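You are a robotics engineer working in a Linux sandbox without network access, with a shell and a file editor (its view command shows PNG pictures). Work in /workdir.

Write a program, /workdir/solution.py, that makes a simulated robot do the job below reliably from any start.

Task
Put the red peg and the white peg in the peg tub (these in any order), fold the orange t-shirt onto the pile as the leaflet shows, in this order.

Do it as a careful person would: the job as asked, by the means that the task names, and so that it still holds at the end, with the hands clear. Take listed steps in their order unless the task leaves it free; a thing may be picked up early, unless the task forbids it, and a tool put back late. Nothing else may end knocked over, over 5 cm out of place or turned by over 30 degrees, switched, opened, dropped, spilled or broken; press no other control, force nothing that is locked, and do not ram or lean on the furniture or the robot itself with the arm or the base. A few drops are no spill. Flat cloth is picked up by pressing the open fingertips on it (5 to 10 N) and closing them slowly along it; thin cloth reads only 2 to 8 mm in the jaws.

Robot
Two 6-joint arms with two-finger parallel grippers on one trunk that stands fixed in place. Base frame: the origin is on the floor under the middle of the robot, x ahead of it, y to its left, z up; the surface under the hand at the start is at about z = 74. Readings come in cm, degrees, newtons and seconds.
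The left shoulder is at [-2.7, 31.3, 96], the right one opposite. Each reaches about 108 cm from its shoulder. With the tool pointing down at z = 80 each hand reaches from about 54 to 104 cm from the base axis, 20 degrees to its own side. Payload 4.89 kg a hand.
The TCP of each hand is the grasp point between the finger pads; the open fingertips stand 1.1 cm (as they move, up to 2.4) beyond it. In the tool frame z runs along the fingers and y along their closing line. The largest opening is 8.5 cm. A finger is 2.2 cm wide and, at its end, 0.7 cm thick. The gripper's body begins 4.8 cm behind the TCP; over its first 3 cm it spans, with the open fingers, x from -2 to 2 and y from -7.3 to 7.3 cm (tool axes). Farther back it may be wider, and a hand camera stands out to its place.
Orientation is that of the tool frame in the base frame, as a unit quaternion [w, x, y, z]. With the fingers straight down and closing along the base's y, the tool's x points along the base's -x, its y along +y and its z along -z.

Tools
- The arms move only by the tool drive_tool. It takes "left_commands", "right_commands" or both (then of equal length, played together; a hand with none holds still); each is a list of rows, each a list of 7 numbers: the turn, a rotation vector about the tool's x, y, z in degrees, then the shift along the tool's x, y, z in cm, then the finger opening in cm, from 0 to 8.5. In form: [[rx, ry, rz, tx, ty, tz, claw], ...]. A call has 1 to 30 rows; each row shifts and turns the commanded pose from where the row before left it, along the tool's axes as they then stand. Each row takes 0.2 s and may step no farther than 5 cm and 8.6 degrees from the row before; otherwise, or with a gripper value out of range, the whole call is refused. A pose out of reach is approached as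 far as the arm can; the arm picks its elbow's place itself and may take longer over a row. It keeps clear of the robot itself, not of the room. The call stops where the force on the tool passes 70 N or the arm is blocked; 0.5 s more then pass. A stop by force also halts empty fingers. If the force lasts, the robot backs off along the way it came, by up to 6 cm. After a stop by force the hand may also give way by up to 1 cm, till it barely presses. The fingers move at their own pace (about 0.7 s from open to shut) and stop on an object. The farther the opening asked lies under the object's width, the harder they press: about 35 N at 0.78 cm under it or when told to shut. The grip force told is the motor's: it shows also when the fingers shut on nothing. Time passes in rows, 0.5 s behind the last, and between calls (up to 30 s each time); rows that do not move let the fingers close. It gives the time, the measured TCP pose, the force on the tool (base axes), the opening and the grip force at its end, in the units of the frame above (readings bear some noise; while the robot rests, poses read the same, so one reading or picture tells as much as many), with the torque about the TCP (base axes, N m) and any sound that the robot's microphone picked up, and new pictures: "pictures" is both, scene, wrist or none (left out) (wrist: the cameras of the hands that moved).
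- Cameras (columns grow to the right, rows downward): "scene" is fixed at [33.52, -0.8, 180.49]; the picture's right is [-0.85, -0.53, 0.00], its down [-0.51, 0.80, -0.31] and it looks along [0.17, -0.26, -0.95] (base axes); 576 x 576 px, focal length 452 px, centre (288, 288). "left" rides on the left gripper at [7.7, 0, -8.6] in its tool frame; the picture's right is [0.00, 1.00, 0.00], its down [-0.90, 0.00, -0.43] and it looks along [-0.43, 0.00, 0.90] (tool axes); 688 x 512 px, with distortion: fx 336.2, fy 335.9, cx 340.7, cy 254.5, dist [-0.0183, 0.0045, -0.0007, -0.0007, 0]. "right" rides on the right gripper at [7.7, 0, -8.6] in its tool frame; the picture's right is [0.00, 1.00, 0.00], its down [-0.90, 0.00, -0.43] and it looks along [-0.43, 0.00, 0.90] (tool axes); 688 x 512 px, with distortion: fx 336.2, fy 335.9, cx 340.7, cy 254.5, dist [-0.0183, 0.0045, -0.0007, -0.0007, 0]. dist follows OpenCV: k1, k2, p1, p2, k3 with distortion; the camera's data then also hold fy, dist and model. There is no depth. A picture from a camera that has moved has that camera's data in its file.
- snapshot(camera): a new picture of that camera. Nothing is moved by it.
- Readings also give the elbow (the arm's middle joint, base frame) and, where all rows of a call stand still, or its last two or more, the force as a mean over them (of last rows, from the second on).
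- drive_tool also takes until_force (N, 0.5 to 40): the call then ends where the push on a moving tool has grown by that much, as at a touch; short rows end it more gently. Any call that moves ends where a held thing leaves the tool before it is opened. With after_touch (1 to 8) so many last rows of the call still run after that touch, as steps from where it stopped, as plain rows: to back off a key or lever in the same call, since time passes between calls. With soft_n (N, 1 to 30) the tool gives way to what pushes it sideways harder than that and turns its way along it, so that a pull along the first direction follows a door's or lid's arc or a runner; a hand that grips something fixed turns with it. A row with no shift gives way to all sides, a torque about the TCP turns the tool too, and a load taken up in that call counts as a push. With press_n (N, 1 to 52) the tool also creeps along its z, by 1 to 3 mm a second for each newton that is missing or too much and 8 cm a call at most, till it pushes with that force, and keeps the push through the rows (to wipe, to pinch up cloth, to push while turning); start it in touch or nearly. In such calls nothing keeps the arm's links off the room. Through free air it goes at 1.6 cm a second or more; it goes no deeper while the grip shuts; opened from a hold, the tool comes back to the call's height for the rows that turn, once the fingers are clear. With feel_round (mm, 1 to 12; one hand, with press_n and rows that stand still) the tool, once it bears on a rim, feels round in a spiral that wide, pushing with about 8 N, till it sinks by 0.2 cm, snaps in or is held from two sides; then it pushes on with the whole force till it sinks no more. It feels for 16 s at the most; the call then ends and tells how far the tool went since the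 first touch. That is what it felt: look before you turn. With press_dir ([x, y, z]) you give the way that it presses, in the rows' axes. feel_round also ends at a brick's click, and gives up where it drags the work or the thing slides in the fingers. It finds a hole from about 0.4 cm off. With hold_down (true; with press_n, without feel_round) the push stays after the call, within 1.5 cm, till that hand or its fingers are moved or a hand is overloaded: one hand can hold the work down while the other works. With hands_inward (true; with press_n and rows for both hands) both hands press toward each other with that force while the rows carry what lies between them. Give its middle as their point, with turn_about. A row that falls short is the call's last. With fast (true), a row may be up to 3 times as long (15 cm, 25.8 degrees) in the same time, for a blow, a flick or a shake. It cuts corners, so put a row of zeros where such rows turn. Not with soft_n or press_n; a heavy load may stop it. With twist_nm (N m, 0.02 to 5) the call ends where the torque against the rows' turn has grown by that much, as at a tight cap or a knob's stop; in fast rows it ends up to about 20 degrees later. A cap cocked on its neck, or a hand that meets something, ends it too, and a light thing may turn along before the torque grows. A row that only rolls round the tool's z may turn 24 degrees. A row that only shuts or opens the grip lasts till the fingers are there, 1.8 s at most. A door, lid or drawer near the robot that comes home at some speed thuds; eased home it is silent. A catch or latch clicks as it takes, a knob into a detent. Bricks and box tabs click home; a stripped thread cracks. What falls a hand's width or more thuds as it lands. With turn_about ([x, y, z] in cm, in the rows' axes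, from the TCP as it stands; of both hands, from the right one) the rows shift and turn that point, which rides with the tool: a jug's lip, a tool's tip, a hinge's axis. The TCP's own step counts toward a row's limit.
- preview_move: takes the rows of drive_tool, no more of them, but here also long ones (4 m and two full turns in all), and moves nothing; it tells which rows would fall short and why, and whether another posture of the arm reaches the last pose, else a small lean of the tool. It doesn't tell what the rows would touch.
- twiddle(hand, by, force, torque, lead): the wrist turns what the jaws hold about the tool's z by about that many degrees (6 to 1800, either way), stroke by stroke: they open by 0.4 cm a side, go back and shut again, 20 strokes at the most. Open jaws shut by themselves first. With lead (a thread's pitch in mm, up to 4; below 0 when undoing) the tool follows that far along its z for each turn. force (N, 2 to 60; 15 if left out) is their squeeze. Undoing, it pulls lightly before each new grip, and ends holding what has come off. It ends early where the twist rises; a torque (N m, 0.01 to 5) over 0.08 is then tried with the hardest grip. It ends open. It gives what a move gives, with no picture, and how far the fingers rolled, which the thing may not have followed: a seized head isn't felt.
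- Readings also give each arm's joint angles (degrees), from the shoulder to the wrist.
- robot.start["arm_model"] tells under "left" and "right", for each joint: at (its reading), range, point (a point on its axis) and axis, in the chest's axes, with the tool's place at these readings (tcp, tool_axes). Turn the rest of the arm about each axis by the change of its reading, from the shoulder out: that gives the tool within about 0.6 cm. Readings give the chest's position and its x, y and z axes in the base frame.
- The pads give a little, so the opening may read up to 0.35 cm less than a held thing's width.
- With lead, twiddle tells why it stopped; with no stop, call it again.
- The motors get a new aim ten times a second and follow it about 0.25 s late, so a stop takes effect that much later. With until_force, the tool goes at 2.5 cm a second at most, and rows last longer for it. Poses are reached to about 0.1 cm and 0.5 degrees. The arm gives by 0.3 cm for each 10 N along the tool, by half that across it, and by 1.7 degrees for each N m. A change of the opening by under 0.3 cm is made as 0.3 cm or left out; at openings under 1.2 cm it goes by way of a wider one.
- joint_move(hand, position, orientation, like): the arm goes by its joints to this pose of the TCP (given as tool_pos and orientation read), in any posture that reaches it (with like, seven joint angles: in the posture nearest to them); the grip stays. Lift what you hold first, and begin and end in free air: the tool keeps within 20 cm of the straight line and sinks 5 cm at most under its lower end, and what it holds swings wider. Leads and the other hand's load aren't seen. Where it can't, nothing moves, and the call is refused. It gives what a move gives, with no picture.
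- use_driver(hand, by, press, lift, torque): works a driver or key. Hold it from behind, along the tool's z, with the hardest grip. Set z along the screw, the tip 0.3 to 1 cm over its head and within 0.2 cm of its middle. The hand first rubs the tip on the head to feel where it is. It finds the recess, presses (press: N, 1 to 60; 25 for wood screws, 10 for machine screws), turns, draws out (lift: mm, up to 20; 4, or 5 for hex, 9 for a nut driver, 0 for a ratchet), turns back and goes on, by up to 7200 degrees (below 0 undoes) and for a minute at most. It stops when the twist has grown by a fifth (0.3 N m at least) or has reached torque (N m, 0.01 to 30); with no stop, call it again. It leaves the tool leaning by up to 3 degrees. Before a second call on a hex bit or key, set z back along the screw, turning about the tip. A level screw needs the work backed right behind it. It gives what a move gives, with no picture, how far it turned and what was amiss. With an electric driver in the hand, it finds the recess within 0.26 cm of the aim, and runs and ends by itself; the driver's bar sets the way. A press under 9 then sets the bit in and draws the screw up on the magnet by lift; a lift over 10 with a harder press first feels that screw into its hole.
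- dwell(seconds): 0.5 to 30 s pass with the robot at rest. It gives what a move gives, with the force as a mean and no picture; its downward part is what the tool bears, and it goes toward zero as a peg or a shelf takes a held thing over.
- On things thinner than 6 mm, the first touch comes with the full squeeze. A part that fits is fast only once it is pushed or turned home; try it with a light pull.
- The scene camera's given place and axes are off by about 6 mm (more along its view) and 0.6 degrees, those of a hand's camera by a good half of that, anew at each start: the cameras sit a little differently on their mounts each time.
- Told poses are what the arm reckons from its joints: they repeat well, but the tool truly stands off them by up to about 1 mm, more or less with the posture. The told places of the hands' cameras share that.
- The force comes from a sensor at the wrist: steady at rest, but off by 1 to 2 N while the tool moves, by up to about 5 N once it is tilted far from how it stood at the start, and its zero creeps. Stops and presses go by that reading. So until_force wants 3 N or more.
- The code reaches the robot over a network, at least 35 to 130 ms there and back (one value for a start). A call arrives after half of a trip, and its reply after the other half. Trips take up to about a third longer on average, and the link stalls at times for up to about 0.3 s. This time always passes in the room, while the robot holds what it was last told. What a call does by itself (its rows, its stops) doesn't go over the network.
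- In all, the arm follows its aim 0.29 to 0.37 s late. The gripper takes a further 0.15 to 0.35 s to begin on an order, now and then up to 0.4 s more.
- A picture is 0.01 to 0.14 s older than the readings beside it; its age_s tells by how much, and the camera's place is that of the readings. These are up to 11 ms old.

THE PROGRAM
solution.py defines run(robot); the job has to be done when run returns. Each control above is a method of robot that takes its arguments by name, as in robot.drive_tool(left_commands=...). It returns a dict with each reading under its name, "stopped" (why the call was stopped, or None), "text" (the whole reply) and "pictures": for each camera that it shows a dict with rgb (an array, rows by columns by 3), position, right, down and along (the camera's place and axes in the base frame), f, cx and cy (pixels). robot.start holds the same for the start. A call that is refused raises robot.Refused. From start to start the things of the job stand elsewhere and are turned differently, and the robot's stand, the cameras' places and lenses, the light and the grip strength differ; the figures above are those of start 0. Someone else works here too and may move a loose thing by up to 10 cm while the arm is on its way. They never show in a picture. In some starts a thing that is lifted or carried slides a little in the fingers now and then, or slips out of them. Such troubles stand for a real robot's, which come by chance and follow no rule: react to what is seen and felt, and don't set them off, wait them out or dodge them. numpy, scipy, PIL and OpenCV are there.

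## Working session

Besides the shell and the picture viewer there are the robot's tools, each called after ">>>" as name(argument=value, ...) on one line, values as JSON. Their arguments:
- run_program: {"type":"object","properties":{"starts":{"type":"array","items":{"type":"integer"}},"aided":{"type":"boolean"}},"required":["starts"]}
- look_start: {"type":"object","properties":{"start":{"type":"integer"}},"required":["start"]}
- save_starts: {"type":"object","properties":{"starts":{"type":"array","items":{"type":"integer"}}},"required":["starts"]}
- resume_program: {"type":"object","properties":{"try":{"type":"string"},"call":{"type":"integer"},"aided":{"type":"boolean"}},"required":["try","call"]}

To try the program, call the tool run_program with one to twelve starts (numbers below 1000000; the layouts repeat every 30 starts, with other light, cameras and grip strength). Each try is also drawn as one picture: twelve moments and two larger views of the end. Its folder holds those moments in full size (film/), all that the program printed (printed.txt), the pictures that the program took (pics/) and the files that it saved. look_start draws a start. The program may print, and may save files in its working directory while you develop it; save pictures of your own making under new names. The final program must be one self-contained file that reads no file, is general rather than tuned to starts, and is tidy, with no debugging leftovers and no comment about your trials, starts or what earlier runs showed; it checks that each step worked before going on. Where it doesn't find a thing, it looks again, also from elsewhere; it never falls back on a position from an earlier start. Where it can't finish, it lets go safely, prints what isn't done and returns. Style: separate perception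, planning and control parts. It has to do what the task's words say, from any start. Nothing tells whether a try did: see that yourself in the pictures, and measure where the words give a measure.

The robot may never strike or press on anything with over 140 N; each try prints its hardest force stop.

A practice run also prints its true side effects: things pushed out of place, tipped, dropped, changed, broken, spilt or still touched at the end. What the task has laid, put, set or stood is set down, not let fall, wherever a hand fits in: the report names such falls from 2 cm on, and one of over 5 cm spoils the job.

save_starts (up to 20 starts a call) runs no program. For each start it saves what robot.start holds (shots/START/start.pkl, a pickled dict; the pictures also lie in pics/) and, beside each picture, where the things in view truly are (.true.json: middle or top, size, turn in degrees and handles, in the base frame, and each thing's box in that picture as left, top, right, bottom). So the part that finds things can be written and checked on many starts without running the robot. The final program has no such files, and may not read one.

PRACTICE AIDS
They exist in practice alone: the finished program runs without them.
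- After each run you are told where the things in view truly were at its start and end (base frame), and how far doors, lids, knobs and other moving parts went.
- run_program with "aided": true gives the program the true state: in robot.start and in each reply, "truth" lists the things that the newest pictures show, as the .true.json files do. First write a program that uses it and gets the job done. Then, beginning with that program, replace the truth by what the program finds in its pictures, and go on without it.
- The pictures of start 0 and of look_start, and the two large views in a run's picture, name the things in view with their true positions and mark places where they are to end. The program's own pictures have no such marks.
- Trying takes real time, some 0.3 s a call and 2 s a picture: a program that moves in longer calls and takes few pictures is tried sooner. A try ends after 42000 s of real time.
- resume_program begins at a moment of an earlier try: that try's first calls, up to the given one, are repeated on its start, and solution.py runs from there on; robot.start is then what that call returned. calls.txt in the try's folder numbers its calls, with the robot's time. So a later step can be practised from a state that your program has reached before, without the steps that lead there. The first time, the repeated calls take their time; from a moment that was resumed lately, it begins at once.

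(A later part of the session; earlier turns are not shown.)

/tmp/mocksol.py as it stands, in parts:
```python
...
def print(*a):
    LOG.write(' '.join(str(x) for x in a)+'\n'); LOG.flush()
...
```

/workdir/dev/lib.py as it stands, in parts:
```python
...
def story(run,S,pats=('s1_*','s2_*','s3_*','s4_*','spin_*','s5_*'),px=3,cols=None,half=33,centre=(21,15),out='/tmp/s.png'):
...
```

```bash
cd /workdir; cat src/40_control.py; cat src/50_job.py
```

```text
# ---------------------------------------------------------------- control: the hands

class Hands:
    """Drives the arms through spots and takes pictures, in the work frame."""

    def __init__(self, robot):
        self.robot = robot
        self.reading = robot.start
        self.frame = Frame(np.zeros(2), 0.0)
        self.yaw = dict.fromkeys(HANDS, 0.0)
        self.opening = {hand: min(8.5, robot.start[hand + '_width']) for hand in HANDS}

    def set_frame(self, frame):
        self.yaw = {hand: yaw + self.frame.angle - frame.angle for hand, yaw in self.yaw.items()}
        self.frame = frame

    def pose(self, hand):
        w, x, y, z = self.reading[hand + '_orientation']
        turn = Rotation.from_euler('z', -self.frame.angle, degrees=True) * Rotation.from_quat([x, y, z, w])
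        return self.frame.place(self.reading[hand + '_tool_pos']), turn.as_matrix()

    def spots(self, hands=HANDS):
        return {hand: spot_of(*self.pose(hand), self.yaw[hand]) for hand in hands}

    def width(self, hand):
        return self.reading[hand + '_width']

    def steps(self, tracks, step, turn):
        """The tracks cut into steps that fit a row, the same number for each hand."""
        last, cut = self.spots(tracks), {hand: [] for hand in tracks}
        for goals in zip(*tracks.values()):
            for count in range(1, 200):
                lines = [np.linspace(last[hand], goal, count + 1) for hand, goal in zip(tracks, goals)]
                if all(np.linalg.norm(np.diff(p, axis=0), axis=1).max() <= step
                       and Rotation.from_matrix(t[:-1].transpose(0, 2, 1) @ t[1:]).magnitude().max() <= np.radians(turn)
                       for p, t in map(tool_poses, lines)):
                    break
            for hand, line in zip(tracks, lines):
                cut[hand] += list(line[1:])
                last[hand] = line[-1]
        return cut

    def rows(self, hand, spots, opening):
        position, turn = self.pose(hand)
        rows = []
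        for p, t in zip(*tool_poses(np.array(spots))):
            spin = Rotation.from_matrix(turn.T @ t).as_rotvec(degrees=True)
            rows.append([*map(float, spin), *map(float, turn.T @ (p - position)), float(opening)])
            position, turn = p, t
        return rows

    def can_follow(self, legs):
        """Whether the robot's own preview finds the legs in reach."""
        tracks = {hand: [spot] for hand, spot in self.spots().items()}
        for leg in legs.values():
            count = len(next(iter(leg.values())))
            for hand, track in tracks.items():
                track += list(leg[hand]) if hand in leg else track[-1:] * count
        chosen = np.unique(np.linspace(len(tracks['left']) - 1, 1, 30).round().astype(int))
        rows = {hand + '_commands': self.rows(hand, np.array(track)[chosen], self.opening[hand])
                for hand, track in tracks.items()}
        try:
            text = self.robot.preview_move(**rows)['text']
        except self.robot.Refused:
            return True
        shortfalls = re.findall(r'short by ([\d.]+) cm and ([\d.]+) degrees', text)
        return all(float(cm) < 0.8 and float(degrees) < 4 for cm, degrees in shortfalls)

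    def drive(self, rows, **how):
        try:
            self.reading = self.robot.drive_tool(**{hand + '_commands': rows[hand] for hand in rows}, **how)
        except self.robot.Refused as refusal:
            raise Trouble(f'a move was refused: {refusal}') from None
        for hand in rows:
            self.opening[hand] = rows[hand][-1][6]
        return self.reading['stopped']

    def follow(self, tracks, opening=None, step=4.9, rest=0, **how):
        """Goes through the spots. Tells whether it ended on a touch that was asked for."""
        cut = self.steps(tracks, *((14.9, 25.5) if how.get('fast') else (step, 8.5)))
        rows = {}
        for hand, spots in cut.items():
            spots += spots[-1:] * rest
            rows[hand] = self.rows(hand, spots, (opening or {}).get(hand, self.opening[hand]))
        count = len(next(iter(rows.values())))
        for first in range(0, count, 30):
            stopped = self.drive({hand: rows[hand][first:first + 30] for hand in rows}, **how)
            for hand, spots in cut.items():
                near = spots[(first + min(count, first + 30)) // 2 if stopped else min(count, first + 30) - 1]
                self.yaw[hand] = spot_of(*self.pose(hand), near[3])[3]
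            if stopped and 'until_force' in how and 'as much as was asked' in stopped:
                return True
            if stopped:
                raise Trouble(f'a move was stopped: {stopped}')
        for hand, spot in self.spots(cut).items():
            if np.linalg.norm((spot - cut[hand][-1])[:2 if 'press_n' in how else 3]) > 2.0:
                raise Trouble(f'the {hand} hand fell short')
        return False

    def grip(self, openings, **how):
        """Rows that only move the fingers; openings: hand: one opening for each row."""
        if self.drive({hand: [[0.0] * 6 + [float(w)] for w in openings[hand]] for hand in openings}, **how):
            raise Trouble(f'the grip was stopped: {self.reading["stopped"]}')

    def pinch(self, hands):
        """Presses the open fingertips on the cloth and closes them along it. Tells whether each hand has some."""
        self.grip({hand: [self.opening[hand]] * 2 + [self.opening[hand] / 2, 0, 0] for hand in hands}, press_n=7)
        return all(self.width(hand) > 0.08 for hand in hands)

    def let_go(self, hands, opening, rise):
        self.grip({hand: [opening] * 2 for hand in hands})
        self.follow({hand: [spot + [0, 0, rise, 0, 0, 0]] for hand, spot in self.spots(hands).items()})

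    def retrace(self, legs):
        """Goes back to where the legs begin, from the spot of theirs that is nearest."""
        tracks = {hand: np.concatenate([leg[hand] for leg in legs]) for hand in legs[0]}
        off = sum(np.linalg.norm(tracks[hand][:, :3] - spot[:3], axis=1) for hand, spot in self.spots(tracks).items())
        self.follow({hand: track[max(0, off.argmin() - 1)::-1] for hand, track in tracks.items()}, step=3.5)

    def picture(self, camera):
        """A new picture, with its camera's place and axes in the work frame."""
        picture = dict(self.robot.snapshot(camera=camera)['pictures'][camera])
        picture.update({axis: self.frame.direction(picture[axis]) for axis in ('right', 'down', 'along')},
                       position=self.frame.place(picture['position']), on_hand=camera in HANDS)
        return picture


# ---------------------------------------------------------------- control: the job

# The gap between the arms and how far outward an idle one rests, tried in this order.
CAUTION = ((2.5, 40), (4.0, 15), (5.5, 65))
LEAFLET = Box(Frame(np.array([70., 25.]), 0), np.array([15., 32.]), 27)
PACE = {'lift': {}, 'back': {'step': 3, 'rest': 4}, 'swing': {'fast': True}, 'lay': {'step': 3.5}}


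class Job:
    def __init__(self, robot):
        self.hands = Hands(robot)
        self.arms = {hand: Arm(hand, self.hands.frame) for hand in HANDS}
        self.boxes = {}
        self.pile_place = self.place = self.middle = None
        self.shirt_angle = 0.0

    # ---- moving and looking

    def checked(self, search, legs_of):
        """What search finds with the least caution that the robot's preview accepts, else the first it finds."""
        first = None
        for gap, outward in CAUTION:
            found = search(Router(self.arms, list(self.boxes.values()), gap, outward), self.hands.spots())
            if found and self.hands.can_follow(legs_of(found)):
                return found
            first = first or found
            if not first and outward == CAUTION[1][1]:
                break
        return first

    def go(self, goals):
        """Takes the empty hands to goals, or to rest. Tells whether there was a way."""
        legs = self.checked(lambda router, start: router.travel(start, goals), lambda legs: legs)
        if legs:
            self.hands.follow(legs['travel'], opening=dict.fromkeys(goals, 8.5))
        return bool(legs)

    def approach(self, moves):
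        """Plans the best of the moves and takes the hands over its holds."""
        moves = list(moves)
        plan = self.checked(lambda router, start: router.best_plan(start, moves), lambda plan: plan.legs)
        if plan is None:
            raise Trouble('it is out of reach')
        self.hands.follow(plan.legs['travel'], opening={hand: hold.opening for hand, hold in plan.move.holds.items()})
        return plan

    def view(self, centre, radius, height, hands=HANDS):
        """A picture of a disc by a hand's camera, or None."""
        hands = sorted(hands, key=lambda hand: self.arms[hand].distance(centre))
        for hand, spot in Router(self.arms, [], *CAUTION[0]).viewpoints(hands, np.asarray(centre), radius, height):
            if self.go({hand: spot}):
                return self.hands.picture(hand)
        return None

    def look(self, name, find, centre, radius, height=0.0, hands=HANDS):
        """What find makes of a picture of a disc; failing that, of pictures from farther off and from either side."""
        for wider, eyes in ((0, hands), (6, hands[:1]), (6, hands[-1:]), (14, hands)):
            picture = self.view(centre, radius + wider, height, eyes)
            found = None if picture is None else find(picture)
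            if found is not None:
                return found
        raise Trouble(f'the {name} was not found')

    @staticmethod
    def until(name, look, done, act, tries):
        """Looks and acts in turn till the step is seen to be done; gives what was seen last."""
        TAG[0] = name
        seen = look()
        for _ in range(tries):
            if done(seen):
                break
            try:
                act(seen)
            except Trouble as trouble:
                print(f'{name}: {trouble}')
            seen = look()
        if not done(seen):
            if V.get('go_on', 1) and name[:4] in ('fold', 'stac'):
                print('TROUBLE going on after', name)
                return seen
            raise Trouble(f'{name} did not work')
        return seen

    # ---- the table

    def set_frame(self, inner):
        """Works from now on in a frame that is given in the present one."""
        frame = Frame(self.hands.frame.outer(inner.origin), self.hands.frame.angle + inner.angle)
        self.pile_place, self.place = inner.local([self.pile_place, self.place])
        self.hands.set_frame(frame)
        self.arms = {hand: Arm(hand, frame) for hand in HANDS}

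    def survey(self):
        for outward in (40, 65, 15):
            self.go({hand: arm.rest(outward) for hand, arm in self.arms.items()})
            layout = find_layout(self.hands.picture('scene'))
            if layout:
                break
        else:
            raise Trouble('the pile and the shirt were not found')
        self.pile_place, self.place, frame = layout
        self.set_frame(frame)
        self.boxes = {'leaflet': LEAFLET, 'heap': Box(Frame(self.place, 0), np.array([3.5, 3.5]), 10)}
        self.set_frame(self.look('edge of the table', lambda picture: table_frame(picture, self.pile_place, 0, 4),
                                 (8, 5), 26))
        self.see_pile()

    def see_pile(self):
        pile = self.look('pile', lambda picture: find_pile(picture, self.pile_place), self.pile_place, 16, PILE_HEIGHT)
        self.boxes['pile'], self.pile_place = pile, pile.frame.origin
        return pile

    def see_tub(self):
        """The tub, and the colours of the pegs that are in it."""
        def find(picture):
            tub = find_tub(picture, near)
            return tub and (tub, [colour for colour in PEGS if peg_in_tub(picture, colour, tub)])

        if 'tub' in self.boxes:
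            near = self.boxes['tub'].frame.origin
        else:
            near = self.pile_place + [22, 0]
            near = self.look('tub', find, near, 22, TUB_HEIGHT)[0].frame.origin
        self.boxes['tub'], pegs = self.look('tub', find, near, 11, TUB_HEIGHT)
        return self.boxes['tub'], pegs

    # ---- the pegs

    def see_peg(self, colour):
        """A peg's frame and the height of what it lies on: the pile or, if it has left that, the table."""
        pile, tub = self.boxes['pile'], self.boxes['tub']
        round_pile = [pile.frame.outer(place) for place in ((16, 0), (0, 14), (0, -14), (16, 16), (16, -16))]
        for centre, radius in [(pile.frame.origin, 13), *((place, 15) for place in round_pile), (pile.frame.origin, 18)]:
            picture = self.view(centre, radius, PILE_HEIGHT)
            for floor in (PILE_HEIGHT, 0.0) if picture else ():
                peg = find_peg(picture, colour, centre, radius, floor)
                if peg and (pile.distance(peg.origin) == 0) == (floor > 0) and tub.distance(peg.origin) > 0:
                    return peg, floor
        raise Trouble(f'the {colour} peg was not found')

    def move_peg(self, colour, tub):
        peg, floor = self.see_peg(colour)
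        plan = self.approach(peg_moves(peg, floor, tub, PEGS[colour]))
        (hand,), legs = plan.move.holds, plan.legs
        opening = PEG_OPENING
        try:
            self.hands.follow(legs['down'], until_force=5)
            there = find_peg(self.hands.picture(hand), colour, peg.origin, 1.5, floor, peg.angle + np.array([-8, 0, 8]))
            if there is None or self.hands.spots()[hand][2] > floor + 1.0:
                raise Trouble('the peg is not between the fingers')
            self.hands.grip({hand: [0.8] * 3})
            if not 1.1 < self.hands.width(hand) < 2.3:
                raise Trouble('the fingers did not get the peg')
            self.carry_peg(hand, legs, tub)
            opening = self.hands.width(hand) + 0.9
        finally:
            self.hands.let_go([hand], opening, 9)

    def carry_peg(self, hand, legs, tub):
        """Lowers the peg into the tub; if the tub isn't there any more, back to where it was taken."""
        self.hands.follow(legs['carry'])
        shift = tub_shift(self.hands.picture(hand), tub)
        if shift is None or np.linalg.norm(shift) < 2:
            self.hands.follow(legs['lower'], until_force=5)
            if self.hands.spots()[hand][2] < 2.8:
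                return
        self.hands.follow({hand: legs['carry'][hand][::-1]})
        self.hands.follow(legs['down'], until_force=5)
        raise Trouble('the way into the tub is not free')

    def stow_pegs(self):
        def move_next(seen):
            tub, stowed = seen
            self.move_peg(next(colour for colour in PEGS if colour not in stowed), tub)

        self.until('stowing the pegs', self.see_tub, lambda seen: len(seen[1]) == len(PEGS), move_next, 9)

    # ---- the shirt

    def see_shirt(self, along, radius, height, hands=HANDS):
        """The shirt's points; its middle is expected so far along from its place."""
        centre = self.place + along * towards(self.shirt_angle)
        return self.look('shirt', lambda picture: find_shirt(picture, centre, height), centre, radius, height, hands)

    def measure(self, length, radius, height, straight, guide=None):
        shirt = Outline(self.see_shirt(length / 2, radius, height), self.shirt_angle, straight, guide)
        self.place, self.shirt_angle = shirt.frame.origin, shirt.frame.angle
        return shirt

    def handle(self, moves):
        """Pinches the cloth, does the best of the moves and lets go; after trouble, where it took hold."""
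        plan = self.approach(moves)
        holds, legs = plan.move.holds, {name: leg for name, leg in plan.legs.items() if name != 'travel'}
        self.hands.follow(legs['down'], step=3.1)
        try:
            if not self.hands.pinch(holds):
                raise Trouble('the fingers did not get the cloth')
            for name in plan.move.legs:
                if name == 'spread':
                    self.spread(legs)
                else:
                    self.hands.follow(legs[name], **PACE[name])
            self.place, self.shirt_angle = plan.move.result.origin, plan.move.result.angle
        except Trouble:
            self.hands.retrace(list(legs.values()))
            raise
        finally:
            self.hands.let_go(holds, 3.6, 7)

    def spread(self, legs):
        """Parts the hands till the cloth is taut, and makes them keep a little less than that span."""
        self.hands.follow(legs['spread'], until_force=3.5)
        spots = self.hands.spots()
        more = min(2.0, spots['left'][1] - spots['right'][1] - 1 - SLEEVE_SPAN)
        legs['lay'] = {hand: legs['lay'][hand] + [0, SIDE[hand] * more / 2, 0, 0, 0, 0] for hand in HANDS}

    def open_heap(self):
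        def see():
            if 'heap' not in self.boxes:
                return self.see_shirt(8, 27, 0.8)
            return common(*(self.see_shirt(0, 20, 0.8, (hand,)) for hand in HANDS))

        def lift(points):
            self.boxes['heap'] = replace(self.boxes.get('heap', heap), frame=Frame(points.mean(0), 0))
            self.handle([*sleeve_moves(points, self.middle),
                         *(replace(move, penalty=60) for move in fetch_moves(points, self.middle))])
            del self.boxes['heap']

        heap = self.boxes['heap']
        self.until('spreading the sleeves', see, lambda points: np.ptp(points[:, 1]) > 35, lift, 4)
        self.boxes.pop('heap', None)

    def lay_flat(self):
        def is_flat(points):
            try:
                return Outline(points, 0, 22.5).lies_open()
            except Trouble:
                return False

        reach = min(arm.distance((36, self.middle + 10)) for arm in self.arms.values())
        hem = 2.3 if reach < 100 else 0.8
        points = self.until('laying the shirt flat', lambda: self.see_shirt(20, 28, 0.4), is_flat,
                            lambda points: self.handle(hem_moves(points, self.middle, hem)), 3)
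        return Outline(points, 0, 22.5)

    def fold_side(self, shirt, side, guide):
        """Folds one side in, going by the other side, which lies so far to the left of the middle line."""
        half_width = self.boxes['pile'].half[1] - 0.15

        def fold(shirt):
            self.handle(side_moves(shirt, side, half_width, self.pulls(shirt, half_width) if side < 0 else (0,)))

        self.place, self.shirt_angle = shirt.frame.origin, shirt.frame.angle
        return self.until('folding a side in', lambda: self.measure(shirt.length, 27, 0.5, 22.5, guide),
                          lambda shirt: not overhangs(shirt, side, half_width), fold, 3)

    def pulls(self, shirt, half_width):
        """By how much the shirt may be drawn to the right as that side is folded, so that the left one is in reach."""
        room = shirt.frame.origin[1] - half_width - self.left_of_things() - 2.5
        sleeve = shirt.frame.outer(extreme(shirt.points, (0, 1)))
        pulls = [pull for pull in (0, room / 2, room) if (pull == 0 or pull > 3)
                 and min(arm.distance(sleeve - [0, pull]) for arm in self.arms.values()) < 102]
        return pulls or [room if room > 3 else 0]

    def left_of_things(self):
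        return max(self.boxes['pile'].corners[:, 1].max(), self.boxes['tub'].corners[:, 1].max() - 1.8)

    def fold_hem(self, strip):
        length = 2 * self.boxes['pile'].half[0] - 0.5
        return self.until('folding the hem up', lambda: self.measure(length + 8, 24, 1.2, 35),
                          lambda shirt: shirt.length < length + 5,
                          lambda shirt: self.handle(hem_up_moves(shirt, length)), 2)

    def spin(self, packet):
        plan = self.approach(spin_moves(packet, self.middle))
        (hand,) = plan.move.holds
        self.hands.follow(plan.legs['down'], step=3.1)
        try:
            self.hands.grip({hand: [8.5] * 2}, press_n=V.get('press', 4))
            leg = plan.legs['spin'][hand].copy()
            leg[:, 2] = self.hands.spots()[hand][2]
            self.hands.follow({hand: leg}, press_n=V.get('press', 4))
        finally:
            self.hands.let_go([hand], 8.5, 7)
        self.place, self.shirt_angle = plan.move.result.origin, plan.move.result.angle

    def stack(self, packet):
        pile = self.see_pile()
        if V.get('spin') == 1:
            TAG[0] = 'spin'
            self.spin(packet)
        if V.get('spin') == 2:
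            TAG[0] = 'spin'
            self.handle(turn_moves(packet, self.middle, self.arms))

        def see():
            on_pile = pile.distance(self.place + 11 * towards(self.shirt_angle)) == 0
            return self.measure(packet.length, 18, 1.5 + pile.height * on_pile, 20)

        def on_pile(shirt):
            return pile.distance(shirt.frame.outer([shirt.length / 2, 0])) == 0

        self.until('stacking the shirt', see, on_pile, lambda shirt: self.handle(stack_moves(shirt, pile)), 2)

    def fold_shirt(self):
        self.see_pile()
        self.middle = self.left_of_things() + 24.8
        self.open_heap()
        shirt = self.lay_flat()
        shirt = self.fold_side(shirt, -1, shirt.width / 2)
        folded = np.nanmedian(extents(shirt.points, 0, np.arange(3, 22.5))[0])
        shirt = self.fold_side(shirt, 1, folded)
        self.stack(self.fold_hem(shirt))


PEGS = {'white': -1, 'red': 1}


def run(robot):
    job = Job(robot)
    to_do = {'put the pegs in the tub': job.stow_pegs, 'fold the shirt onto the pile': job.fold_shirt}
    try:
        job.survey()
        for name, step in list(to_do.items()):
            step()
            del to_do[name]
    except Trouble as trouble:
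        print(f'Not done: {"; ".join(to_do)} ({trouble}).')
    try:
        job.go({})
    except Trouble as trouble:
        print(f'The hands could not be drawn back ({trouble}).')
```

```bash
cd /workdir; cat dev/instr.py dev/var.py dev/mk.sh dev/mockall.sh dev/mock2.py dev/lib.py dev/chain2.py
```

```text
# ---- dev only
import time, pickle, traceback
LOG=open('log.txt','w'); T0=time.time()
def print(*a):
    LOG.write(' '.join(str(x) for x in a)+'\n'); LOG.flush()
def r1(x): return np.round(np.array(x,float),1).tolist()
_drive=Hands.drive
def drive(s,rows,**how):
    st=_drive(s,rows,**how); S=s.spots(rows)
    print(f"  t={s.reading['time']:.1f} real={time.time()-T0:.0f} n={len(next(iter(rows.values())))} {how or ''} {'STOP '+str(st) if st else ''}",*[f"{h[0]}:{r1(S[h])} w={s.width(h)} F={s.reading[h+'_wrist_force']}" for h in rows])
    if 'short' in s.reading.get('text',''): print('   TEXT',s.reading['text'][:400])
    return st
Hands.drive=drive
NPIC=[0]; TRUTH={}; TAG=['survey']; V={}
SHORT={'stowing the pegs':'peg','spreading the sleeves':'s1','laying the shirt flat':'s2','folding a side in':'s3','folding the hem up':'s4','stacking the shirt':'s5'}
def picture(s,camera,name=''):
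    r=s.robot.snapshot(camera=camera); p=dict(r['pictures'][camera])
    p.update({axis:s.frame.direction(p[axis]) for axis in ('right','down','along')},position=s.frame.place(p['position']),on_hand=camera in HANDS)
    tr={}
    for o in r.get('truth') or []:
        d={k:(s.frame.place(v) if k in('centre','neck','top') else [s.frame.place(c) for c in v] if k.endswith('corners') else v-s.frame.angle if k=='yaw' else v) for k,v in o.items()}
        n=o['name']
        if 'centre' not in o: n+=' top'
        elif n.startswith('folded'): n='pile' if o['centre'][2]>76 else 'pile0'
        tr[n]=d
    TRUTH.update(tr); NPIC[0]+=1; name=SHORT.get(TAG[0],TAG[0])+name; print('   picture',NPIC[0],name,camera)
    if 'orange t-shirt' in tr and name[0]=='s' and name!='survey': print('   truth',name,{k:(r1(v) if k!='lies_open' else v) for k,v in tr['orange t-shirt'].items() if k not in('name','box')})
    if not MOCK: pickle.dump(dict(p,truth=tr,frame=(s.frame.origin,s.frame.angle),time=r.get('time'),spots=s.spots()),open(f'p{NPIC[0]:03d}_{name}_{camera}.pkl','wb'))
    return p
Hands.picture=picture; MOCK=[]
def hook(cls,name):
    def deco(f):
        old=getattr(cls,name); setattr(cls,name,lambda s,*a,**k:f(old,s,*a,**k))
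    return deco
@hook(Hands,'can_follow')
def _(old,s,legs):
    pm=s.robot.preview_move; said=[]
    class R:
        Refused=s.robot.Refused
        def preview_move(_,**k):
            try: r=pm(**k)
            except R.Refused as e: print('   PREVIEW refused',e); raise
            if 'every row is in reach' not in r['text']: print('   PREVIEW',r['text'][:700])
            return r
    robot,s.robot=s.robot,R()
    try: return old(s,legs)
    finally: s.robot=robot
@hook(Router,'best_plan')
def _(old,s,start,moves):
    t=time.time(); p=old(s,start,moves)
    print('   plan',SHORT.get(TAG[0],TAG[0]),s.gap,*(('cost',round(p.cost,1),'pen',round(p.move.penalty,1),{h[0]:r1([*k.point,k.closing]) for h,k in p.move.holds.items()}) if p else ('NONE',)),f'{time.time()-t:.1f}s'); LAST[0]=p or LAST[0]; return p
LAST=[None]
@hook(Job,'approach')
def _(old,s,moves):
    p=old(s,moves); LAST[0]=p
    if MOCK: MOCK[0].planned(p,s)
    return p
@hook(Hands,'pinch')
def _(old,s,hands):
    if V.get('pics',1) and not MOCK:
        for h in hands: s.picture(h,'x0')
    if V.get('scoop') and TAG[0][:4] in ('fold','stac'):
        rows={}
        for h in hands:
            w=s.opening[h]; k=np.sign(s.pose(h)[1][:2,1]@-towards(LAST[0].move.holds[h].closing))
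            rows[h]=[[0.]*6+[w]]*2+[[0,0,0,0,float(k*w/6),0,float(w*(2-i)/3)] for i in range(3)]+[[0.]*7]*2
        if s.drive(rows,press_n=7): raise Trouble('scoop stopped')
        ok=all(s.width(h)>.08 for h in hands)
    else: ok=old(s,hands)
    if V.get('pics',1) and not MOCK:
        for h in hands: s.picture(h,'x1')
    return ok
@hook(Hands,'let_go')
def _(old,s,hands,opening,rise):
    if V.get('pics',1) and not MOCK and TAG[0][:4]!='stow':
        for h in hands: s.picture(h,'x2')
    old(s,hands,opening,rise)
    if MOCK: MOCK[0].done(LAST[0],s)
@hook(Hands,'follow')
def _(old,s,tracks,*a,**k):
    r=old(s,tracks,*a,**k)
    if not MOCK and LAST[0] and TAG[0][:4]=='stac' and tracks is LAST[0].legs.get('lift'):
        for c in ('scene',*tracks): s.picture(c,'hang')
    return r
@hook(Job,'measure')
def _(old,s,*a,**k):
    o=old(s,*a,**k); r,l=extents(o.points,0,np.arange(2,o.length-1,4.))
    print('MEAS',SHORT.get(TAG[0],TAG[0]),r1(o.frame.origin),round(o.frame.angle,1),'len',r1(o.length),'\n     left',r1(l),'\n     right',r1(r)); return o
@hook(Job,'see_pile')
def _(old,s):
    p=old(s); print('PILE',r1(p.frame.origin),r1(p.frame.angle),r1(2*p.half),'true',*([r1(TRUTH['pile']['centre']),r1(wrap(TRUTH['pile']['yaw']+90,180))] if 'pile' in TRUTH else [])); return p
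@hook(Job,'see_peg')
def _(old,s,c):
    p,f=old(s,c); T=TRUTH.get(c+' peg'); print('PEG',c,r1(p.origin),r1(p.angle),f,'true',*([r1(T['centre']),r1(T['yaw'])] if T else [])); return p,f
@hook(Job,'survey')
def _(old,s):
    old(s); k=min(LAY,key=lambda k:np.linalg.norm(s.hands.frame.outer(s.place)-LAY[k][3])+np.linalg.norm(s.hands.frame.outer(s.pile_place)-LAY[k][4]))
    V.update(VAR.get(k,{})); print('LAYOUT',k,V,'frame',r1(s.hands.frame.angle),'arms',[r1(a.base[:2]) for a in s.arms.values()])
_run=run
def run(robot):
    try: _run(robot)
    except Exception: print(traceback.format_exc())
    print('END')
VAR={4:dict(up='d',tr='d'),
     0:dict(up='a',spin=1,tr='a',scoop=1,spinclose=(0,)),
     20:dict(up='e',spin=1,tr='d',spinclose=(90,)),
     17:dict(up='d',mirror=0,spin=2,tr='a'),
     6:dict(up='b',spin=1,tr='d',trmirror=0,scoop=1,lean=40,press=2.5,spinclose=(0,)),
     10:dict(up='d',arc=11,spin=1,tr='a',press=7,spinclose=(0,)),
     13:dict(up='a',spin=1,tr='d',trmirror=0,scoop=1,spinclose=(90,),press=7),
     12:dict(up='e',spin=2,tr='d',trmirror=0,lean=0),
     2:dict(up='d',spin=1,tr='a'),
     25:dict(up='a',spin=1,tr='b',scoop=1),
     1:dict(up='e',spin=2,tr='a'),
     29:dict(up='d',arc=7,spin=1,tr='e',press=3)}
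cd /workdir
python3 -c "
import pickle
L=pickle.load(open('dev/layouts.pkl','rb'))
print('LAY=',{k:(float(v['th']),round(float(v['a0']),1),round(float(v['b0']),1),v['T']['orange t-shirt']['centre'][:2],v['T']['pile']['centre'][:2],v['T']['pile']['yaw']) for k,v in L.items()})" > /tmp/lay.py
cat src/[1-5]*.py dev/instr.py /tmp/lay.py dev/var.py "$@" > ${OUT:-solution.py}
cd /workdir; OUT=/tmp/mocksol.py bash dev/mk.sh
printf '%s\n' "$@" | OMP_NUM_THREADS=1 xargs -P2 -n1 python3 -W ignore dev/mock2.py 2>&1 | cut -c1-260
"kinematic mock with drawn pictures"
import sys,pickle,json,numpy as np,os,cv2,time
sys.path.insert(0,'/workdir/dev')
from scipy.spatial.transform import Rotation as Rot
from ortho import project
import arm
LL=pickle.load(open('/workdir/dev/layouts.pkl','rb'))
HALF=[(0,15.75),(24.7,15.75),(24.3,19.7),(32.3,23.3),(38.2,13),(42,4.3),(40.7,0)]
STRIP=[(0,9.4),(39.5,9.4),(42,4.3),(40.7,0)]
def sym(h,g=None): return np.array(h+[(a,-b) for a,b in (g or h)[::-1]],float)
class Mock:
    class Refused(Exception): pass
    def __init__(s,i,M):
        s.start=pickle.load(open(f'/workdir/shots/{i}/start.pkl','rb')); s.l=l=LL[i%30]; T=l['T']; s.M=M; s.i=i; s.st=dict(s.start); Frame=M['Frame']
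        s.F=Frame(l['u']*l['a0']+l['v']*l['b0'],l['th']); fr=lambda o,d=0:Frame(np.array(o['centre'][:2]),o['yaw']+d)
        s.pile=fr(T['pile'],90); s.tub=fr(T['peg tub']) if 'peg tub' in T else Frame(s.F.outer([42,-4]),l['th']-95)
        s.pegs={c:[fr(T[c+' peg']) if c+' peg' in T else Frame(s.pile.outer([d,0]),s.pile.angle+80),5.5] for c,d in (('red',-3),('white',4))}
        A,B=[np.array(c[:2]) for c in T['orange t-shirt']['own_corners'][2:]]; d=(A-B)/20.5; n=np.array([-d[1],d[0]])
        s.shirt=np.array([A+2*d+n,A+2*d-n,(A+B)/2-9*n,B-2*d-n,B-2*d+n,(A+B)/2+9*n]); s.z=.8; s.sides=[HALF,HALF]
    def preview_move(s,**k): return dict(text='every row is in reach')
    def planned(s,p,job): s.job=job
    def done(s,p,H):
        M=s.M; tag=M['SHORT'].get(M['TAG'][0],M['TAG'][0]); R=p.move.result; out=lambda q:H.frame.outer(R.outer(q)); s.z=.5
        if tag=='peg':
            h,=p.move.holds; c=min(s.pegs,key=lambda c:np.linalg.norm(s.pegs[c][0].origin-H.frame.outer(p.move.holds[h].point)))
            s.pegs[c]=[M['Frame'](out([0,0]),s.tub.angle),1.7]; s.z=.8
        elif tag=='s1':
            if 'spread' in p.legs: s.shirt=out(sym([(1.5,15.5),(0,14.5),(1,0)][::-1]+[(11,16),(16,22),(18,20),(17,0)]))
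            else: s.shirt=s.shirt-s.shirt.mean(0)+out([0,0])
        elif tag=='s2': s.shirt=out(sym(HALF))
        elif tag=='s3':
            P=[R.local(k.point) for k in p.move.holds.values()]; side=int(s.sides[1] is not HALF and not getattr(s,'part',0)==-1)
            k=0 if side else 1
            if len(P)==1 and P[0][0]<8: s.sides[k]=[(0,9.4),(10,9.4),(22,15),(24.3,17.7),(32.3,21.3),(38.2,13),(42,4.3),(40.7,0)]; s.part=-1 if k else 1
            else: s.sides[k]=STRIP; s.part=0
            s.shirt=out(sym(*s.sides))
        elif tag=='s4': s.shirt=out(sym([(0,9.6),(20,9.6),(22.5,4.3),(21.2,0)])); s.z=1.3
        elif tag in('spin','s5'): s.shirt=out(sym([(0,9.6),(20,9.6),(22.5,4.3),(21.2,0)])); s.z=1.4 if tag=='spin' else 5.7
    def drive_tool(s,**k):
        s.st=dict(s.st); n=0; M=s.M; tr={}
        for h in ('left','right'):
            q=s.st[h+'_orientation']; p=np.array(s.st[h+'_tool_pos']);R=Rot.from_quat([*q[1:],q[0]]).as_matrix(); m=3 if k.get('fast') else 1
            rows=k.get(h+'_commands') or [[0]*6+[s.st[h+'_width']]]*len(k.get('left_commands') or k['right_commands']); n=len(rows); assert 1<=n<=30; tr[h]=[]
            for r in rows:
                assert np.linalg.norm(r[:3])<=8.6*m and np.linalg.norm(r[3:6])<=5*m and 0<=r[6]<=8.5,r
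                p=p+R@r[3:6];R=R@Rot.from_rotvec(r[:3],degrees=True).as_matrix(); tr[h].append((p,R))
            q=Rot.from_matrix(R).as_quat(); s.st[h+'_tool_pos']=p.round(2).tolist(); s.st[h+'_orientation']=[q[3],*q[:3]]; s.st[h+'_width']=1.8 if r[6]==.8 else max(.4,r[6])
        for a,b in zip(tr['left'],tr['right']):
            A,B=arm.chain('left',*a),arm.chain('right',*b); g=arm.gap(A,B) if np.linalg.norm(a[0]-b[0])<45 else (99,)
            if g[0]<.8 or max(A['D'],B['D'])>81.2 or min(A['D'],B['D'])<19 or max(abs(A['roll']),abs(B['roll']))>172: print('  layout',s.i,M['TAG'][0],'t',round(s.st['time'],1),'gap',np.round(g,1),[(round(c['D'],1),round(c['roll'])) for c in (A,B)]); break
        s.st['time']+=n*.2+.6; s.st['stopped']=None; s.st['text']=''
        return s.st
    def snapshot(s,camera):
        p=dict(s.start['pictures'][camera]); M=s.M
        if camera!='scene':
            q=s.st[camera+'_orientation']; R=Rot.from_quat([*q[1:],q[0]]).as_matrix()
            p.update(position=np.array(s.st[camera+'_tool_pos'])+R@[7.7,0,-8.6],right=R[:,1],down=R@[-.9026,0,-.4306],along=R@[-.4306,0,.9026])
        im=np.full_like(p['rgb'],(170,170,170)); q={k:v for k,v in p.items() if k!='dist'}
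        def draw(poly,z,col):
            P=np.column_stack([poly,[74+z]*len(poly)]); P=np.concatenate([np.linspace(a,b,30) for a,b in zip(P,np.roll(P,-1,0))])
            P=P[(P-p['position'])@np.array(p['along'])>3]
            if len(P): cv2.fillPoly(im,[np.int32(project(q,P)*8)],col,cv2.LINE_AA,3)
        box=lambda a,b:np.array([[a,b],[a,-b],[-a,-b],[-a,b]])
        draw(s.F.outer(box(42,65)+[42,20]),0,(160,190,160)); draw(s.pile.outer(box(10.65,8.9)),4.2,(50,90,170)); draw(s.tub.outer(box(7,5.5)),5,(220,190,40))
        draw(s.shirt,s.z,(220,120,50))
        for c,(f,z) in s.pegs.items(): draw(f.outer(M['PEG_OUTLINE']),z,(200,40,40) if c=='red' else (240,240,235))
        p['rgb']=im
        if os.environ.get('PICS'): cv2.imwrite(f"m{M['NPIC'][0]+1:03d}.png",im[...,::-1])
        return dict(s.st,pictures={camera:p})
for i in sys.argv[1:]:
    os.makedirs(f'/tmp/mock/{i}',exist_ok=True); os.chdir(f'/tmp/mock/{i}'); t=time.time()
    M={'__name__':'__main__'}; exec(compile(open('/tmp/mocksol.py').read(),'/tmp/mocksol.py','exec'),M); M['V'].update(eval(os.environ.get('V','{}')))
    m=Mock(int(i),M); M['MOCK'].append(m); M['run'](m); log=open('log.txt').read().splitlines()
    plans=' '.join(w[1]+':'+(w[4]+('/'+w[6] if float(w[6]) else '') if w[3]=='cost' else 'NONE')+(f'({w[-1]})' if float(w[-1][:-1])>8 else '') for w in (l.split() for l in log if l.startswith('   plan')))
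    print(i,'t',round(m.st['time']),'cpu',round(time.time()-t),plans,*['\n     '+l for l in log if not l.startswith((' ','MEAS','PILE','PEG','LAYOUT','END'))],*(['\n'+l for l in log[-8:]] if any('Traceback' in l for l in log) else []),flush=True)
import sys,pickle,glob,os,numpy as np,cv2
sys.path.insert(0,'/workdir/dev')
src=''.join(open(f).read() for f in sorted(glob.glob('/workdir/src/[1-3]*.py')))
exec(compile(src,'src','exec'))
def load(f): return pickle.load(open(f,'rb'))
def pk(run,start,pat): return sorted(glob.glob(f'/workdir/runs/{run:03d}_start{start}/p???_{pat}.pkl'))
def top(f,centre=None,half=30,h=.4,px=8,truth=True):
    "ortho picture, a up, b left"
    p=load(f); T=p.get('truth',{}).get('orange t-shirt')
    if centre is None: centre=(23,25)
    global PIXEL; old=PIXEL; PIXEL=1/px
    v=TopView(dict(p,on_hand=False),centre,half,h); PIXEL=old
    im=np.uint8(np.clip(v.rgb*v.seen[...,None],0,1)*255).copy()
    P=lambda q:(int((centre[1]+half-q[1])*px),int((centre[0]+half-q[0])*px))
    for k in range(-100,150,10):
        x,y=P((k,k)); cv2.line(im,(x,0),(x,5),(255,255,255)); cv2.line(im,(0,y),(5,y),(255,255,255))
        cv2.putText(im,str(k),(6,y+4),0,.3,(255,255,255)); cv2.putText(im,str(k),(x-6,14),0,.3,(255,255,255))
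    if T and truth:
        for c,col in zip(T['own_corners']+[T['neck']],[(255,0,255),(0,0,255),(0,160,0),(0,255,255),(255,255,255)]): cv2.circle(im,P(c),2,col,-1)
    return im
def label(im,t):
    im=im.copy(); cv2.putText(im,t,(3,im.shape[0]-5),0,.45,(0,0,0),3); cv2.putText(im,t,(3,im.shape[0]-5),0,.45,(255,255,0),1); return im
def sheet(ims,cols,out='/tmp/s.png',size=None):
    if size: ims=[cv2.resize(i,size,interpolation=cv2.INTER_AREA) for i in ims]
    H,W=max(i.shape[0] for i in ims),max(i.shape[1] for i in ims); rows=-(-len(ims)//cols); S=np.zeros((rows*H,cols*W,3),np.uint8)
    for k,i in enumerate(ims): S[k//cols*H:k//cols*H+i.shape[0],k%cols*W:k%cols*W+i.shape[1]]=i
    cv2.imwrite(out,S[...,::-1])
def name(f): return f.split('_start')[1].split('/')[0]+' '+os.path.basename(f)[1:-4]
def starts(run): return sorted(int(d.split('start')[1]) for d in glob.glob(f'/workdir/runs/{run:03d}_start*'))
def stage(run,pat,cols=4,S=None,**k): sheet([label(top(f,**k),name(f)) for s in S or starts(run) for f in pk(run,s,pat)],cols)
def raw(files,cols=4,size=(430,320),crop=None):
    ims=[]
    for f in files:
        im=load(f)['rgb']
        if crop: im=im[crop[1]:crop[3],crop[0]:crop[2]]
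        ims.append(label(cv2.resize(im,size,interpolation=cv2.INTER_AREA),name(f)))
    sheet(ims,cols)
def story(run,S,pats=('s1_*','s2_*','s3_*','s4_*','spin_*','s5_*'),px=3,cols=None,half=33,centre=(21,15),out='/tmp/s.png'):
    "one row per start: every overview picture in which the shirt has changed"
    rows=[]
    for s in S:
        fs=sorted(f for p in pats for f in pk(run,s,p)); row=[]; last=None
        for f in fs:
            p=load(f); T=p['truth'].get('orange t-shirt')
            if T is None: continue
            key=np.round(np.array(T['own_corners']),0)
            if last is not None and np.abs(key-last).max()<1.5: row.pop()
            last=key; row.append(label(top(f,centre=centre,half=half,px=px,h=.5 if T['centre'][2]<3 else 5),name(f).replace('_left','').replace('_right','')))
        rows.append(row)
    n=cols or max(map(len,rows)); ims=[]
    for r in rows: ims+=r+[np.zeros_like(rows[0][0])]*(-len(r)%n)
    sheet(ims,n,out)
import numpy as np, cv2
def sim(P,L=40.,N=16,drag=.02,lin=1.,tau=.08,mu=.5,dt=.004,rowt=.2,tail=.7,hist=False):
    "P: (B,R,2) hand way points, one per row"
    B,R,_=P.shape; l=L/N; X=np.zeros((N+1,B,2)); X[:]=P[:,0]; X[:,:,1]-=l*np.arange(N+1)[:,None]; V=X*0; h=P[:,0].copy(); h1=h.copy(); H=[]
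    drag=np.broadcast_to(drag,B)[None,:,None]; lin=np.broadcast_to(lin,B)[None,:,None]; tau=np.broadcast_to(tau,B)[:,None]; rowt=np.broadcast_to(rowt,B)
    m=np.ones(N+1); m[-5:]=1.3; w=1/m; w[0]=0; I=np.arange(B)
    for k in range(int(((R-1)*rowt.max()+tail)/dt)):
        u=np.minimum(k*dt/rowt,R-1-1e-6); i=u.astype(int); f=(u-i)[:,None]; aim=P[I,i]*(1-f)+P[I,i+1]*f
        h1+=(aim-h1)*dt/tau; h+=(h1-h)*dt/tau
        tg=np.gradient(X,axis=0); tg/=np.linalg.norm(tg,axis=2,keepdims=True)+1e-9; n=tg[...,::-1]*[-1,1]; vn=(V*n).sum(2,keepdims=True)
        V=V+dt*(np.array([0,-981.])-lin*V-drag*np.abs(vn)*vn*n)
        Q=X+V*dt; Q[0]=h
        pen=np.clip(-Q[...,1],0,None)*(Q[...,0]>EDGE); Q[...,1]+=pen
        d=np.diff(Q,axis=0); ln=np.linalg.norm(d,axis=2); e=d/ln[...,None]
        dg=np.repeat((w[:-1]+w[1:]+1e-6)[:,None],B,1); c=-(e[:-1]*e[1:]).sum(2)*w[1:-1,None]; r=ln-l
        for j in range(1,N): q=c[j-1]/dg[j-1]; dg[j]-=q*c[j-1]; r[j]-=q*r[j-1]
        r[-1]/=dg[-1]
        for j in range(N-2,-1,-1): r[j]=(r[j]-c[j]*r[j+1])/dg[j]
        Q[:-1]+=(w[:-1,None]*r)[...,None]*e; Q[1:]-=(w[1:,None]*r)[...,None]*e
        p2=np.clip(-Q[...,1],0,None); Q[...,1]+=p2; pen=(pen+p2)*(Q[...,1]<1e-3); dx=Q[...,0]-X[...,0]; Q[1:,:,0]-=(np.sign(dx)*np.minimum(np.abs(dx),mu*pen))[1:]
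        V=(Q-X)/dt; X=Q
        if hist and k%25==0: H.append(X.copy())
    return np.array(H+[X]) if hist else X
EDGE=-1e9
def draw(H,title):
    im=np.full((260,520,3),255,np.uint8)
    for i,X in enumerate(H):
        f=i/len(H); cv2.polylines(im,[np.stack([330+X[:,0]*4,250-X[:,1]*4],1).astype(np.int32)],False,(int(255*(1-f)),0,int(255*f)),1,cv2.LINE_AA)
    cv2.putText(im,f'{title} end={H[-1][-1,0]:.0f} max={H[-1][:,0].max():.0f}',(3,14),0,.45,(0,0,0),1); cv2.line(im,(330,20),(330,255),(0,160,0),1); return im
if __name__=='__main__':
    import itertools
    P=np.array([(-28,44),(-14,44),(0,44),(0,44),(0,44),(0,31),(-5,20),(-11,13),(-11,13),(-11,13),(-11,13),(-12,10),(-13,7),(-14,4),(-15,1.2)],float)
    G=list(itertools.product((.005,.013,.03,.06),(.3,1,2),(.06,.1,.14),(.2,.3)))
    g=np.array(G); X=sim(np.repeat(P[None],len(G),0),drag=g[:,0],lin=g[:,1],tau=g[:,2],rowt=g[:,3])
    for k in range(0,len(G),6): print(G[k][:2],np.round(X[-1,k:k+6,0],1))
```

View /workdir/start0/pics/000_scene.png

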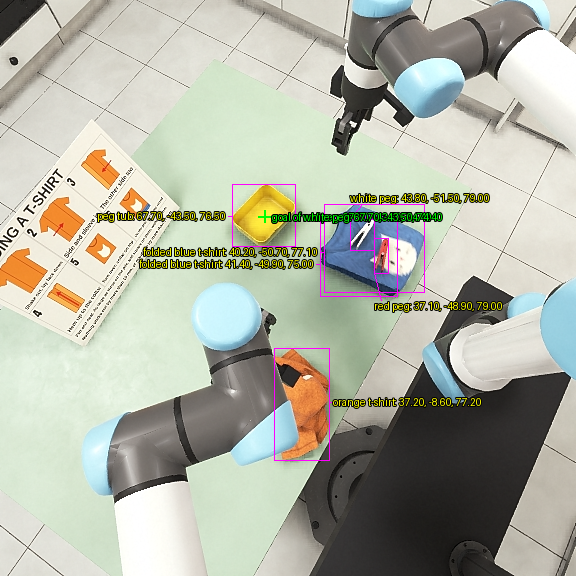

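```bash
cd /workdir; cat > /tmp/a.py <<'E'
from lib import *
story(10,[0,4,17,20,10,13],px=3,cols=8)
E
dev/py /tmp/a.py; python3 -c "
import cv2; print(cv2.imread('/tmp/s.png').shape)"
```

```text
(1386, 1584, 3)
```

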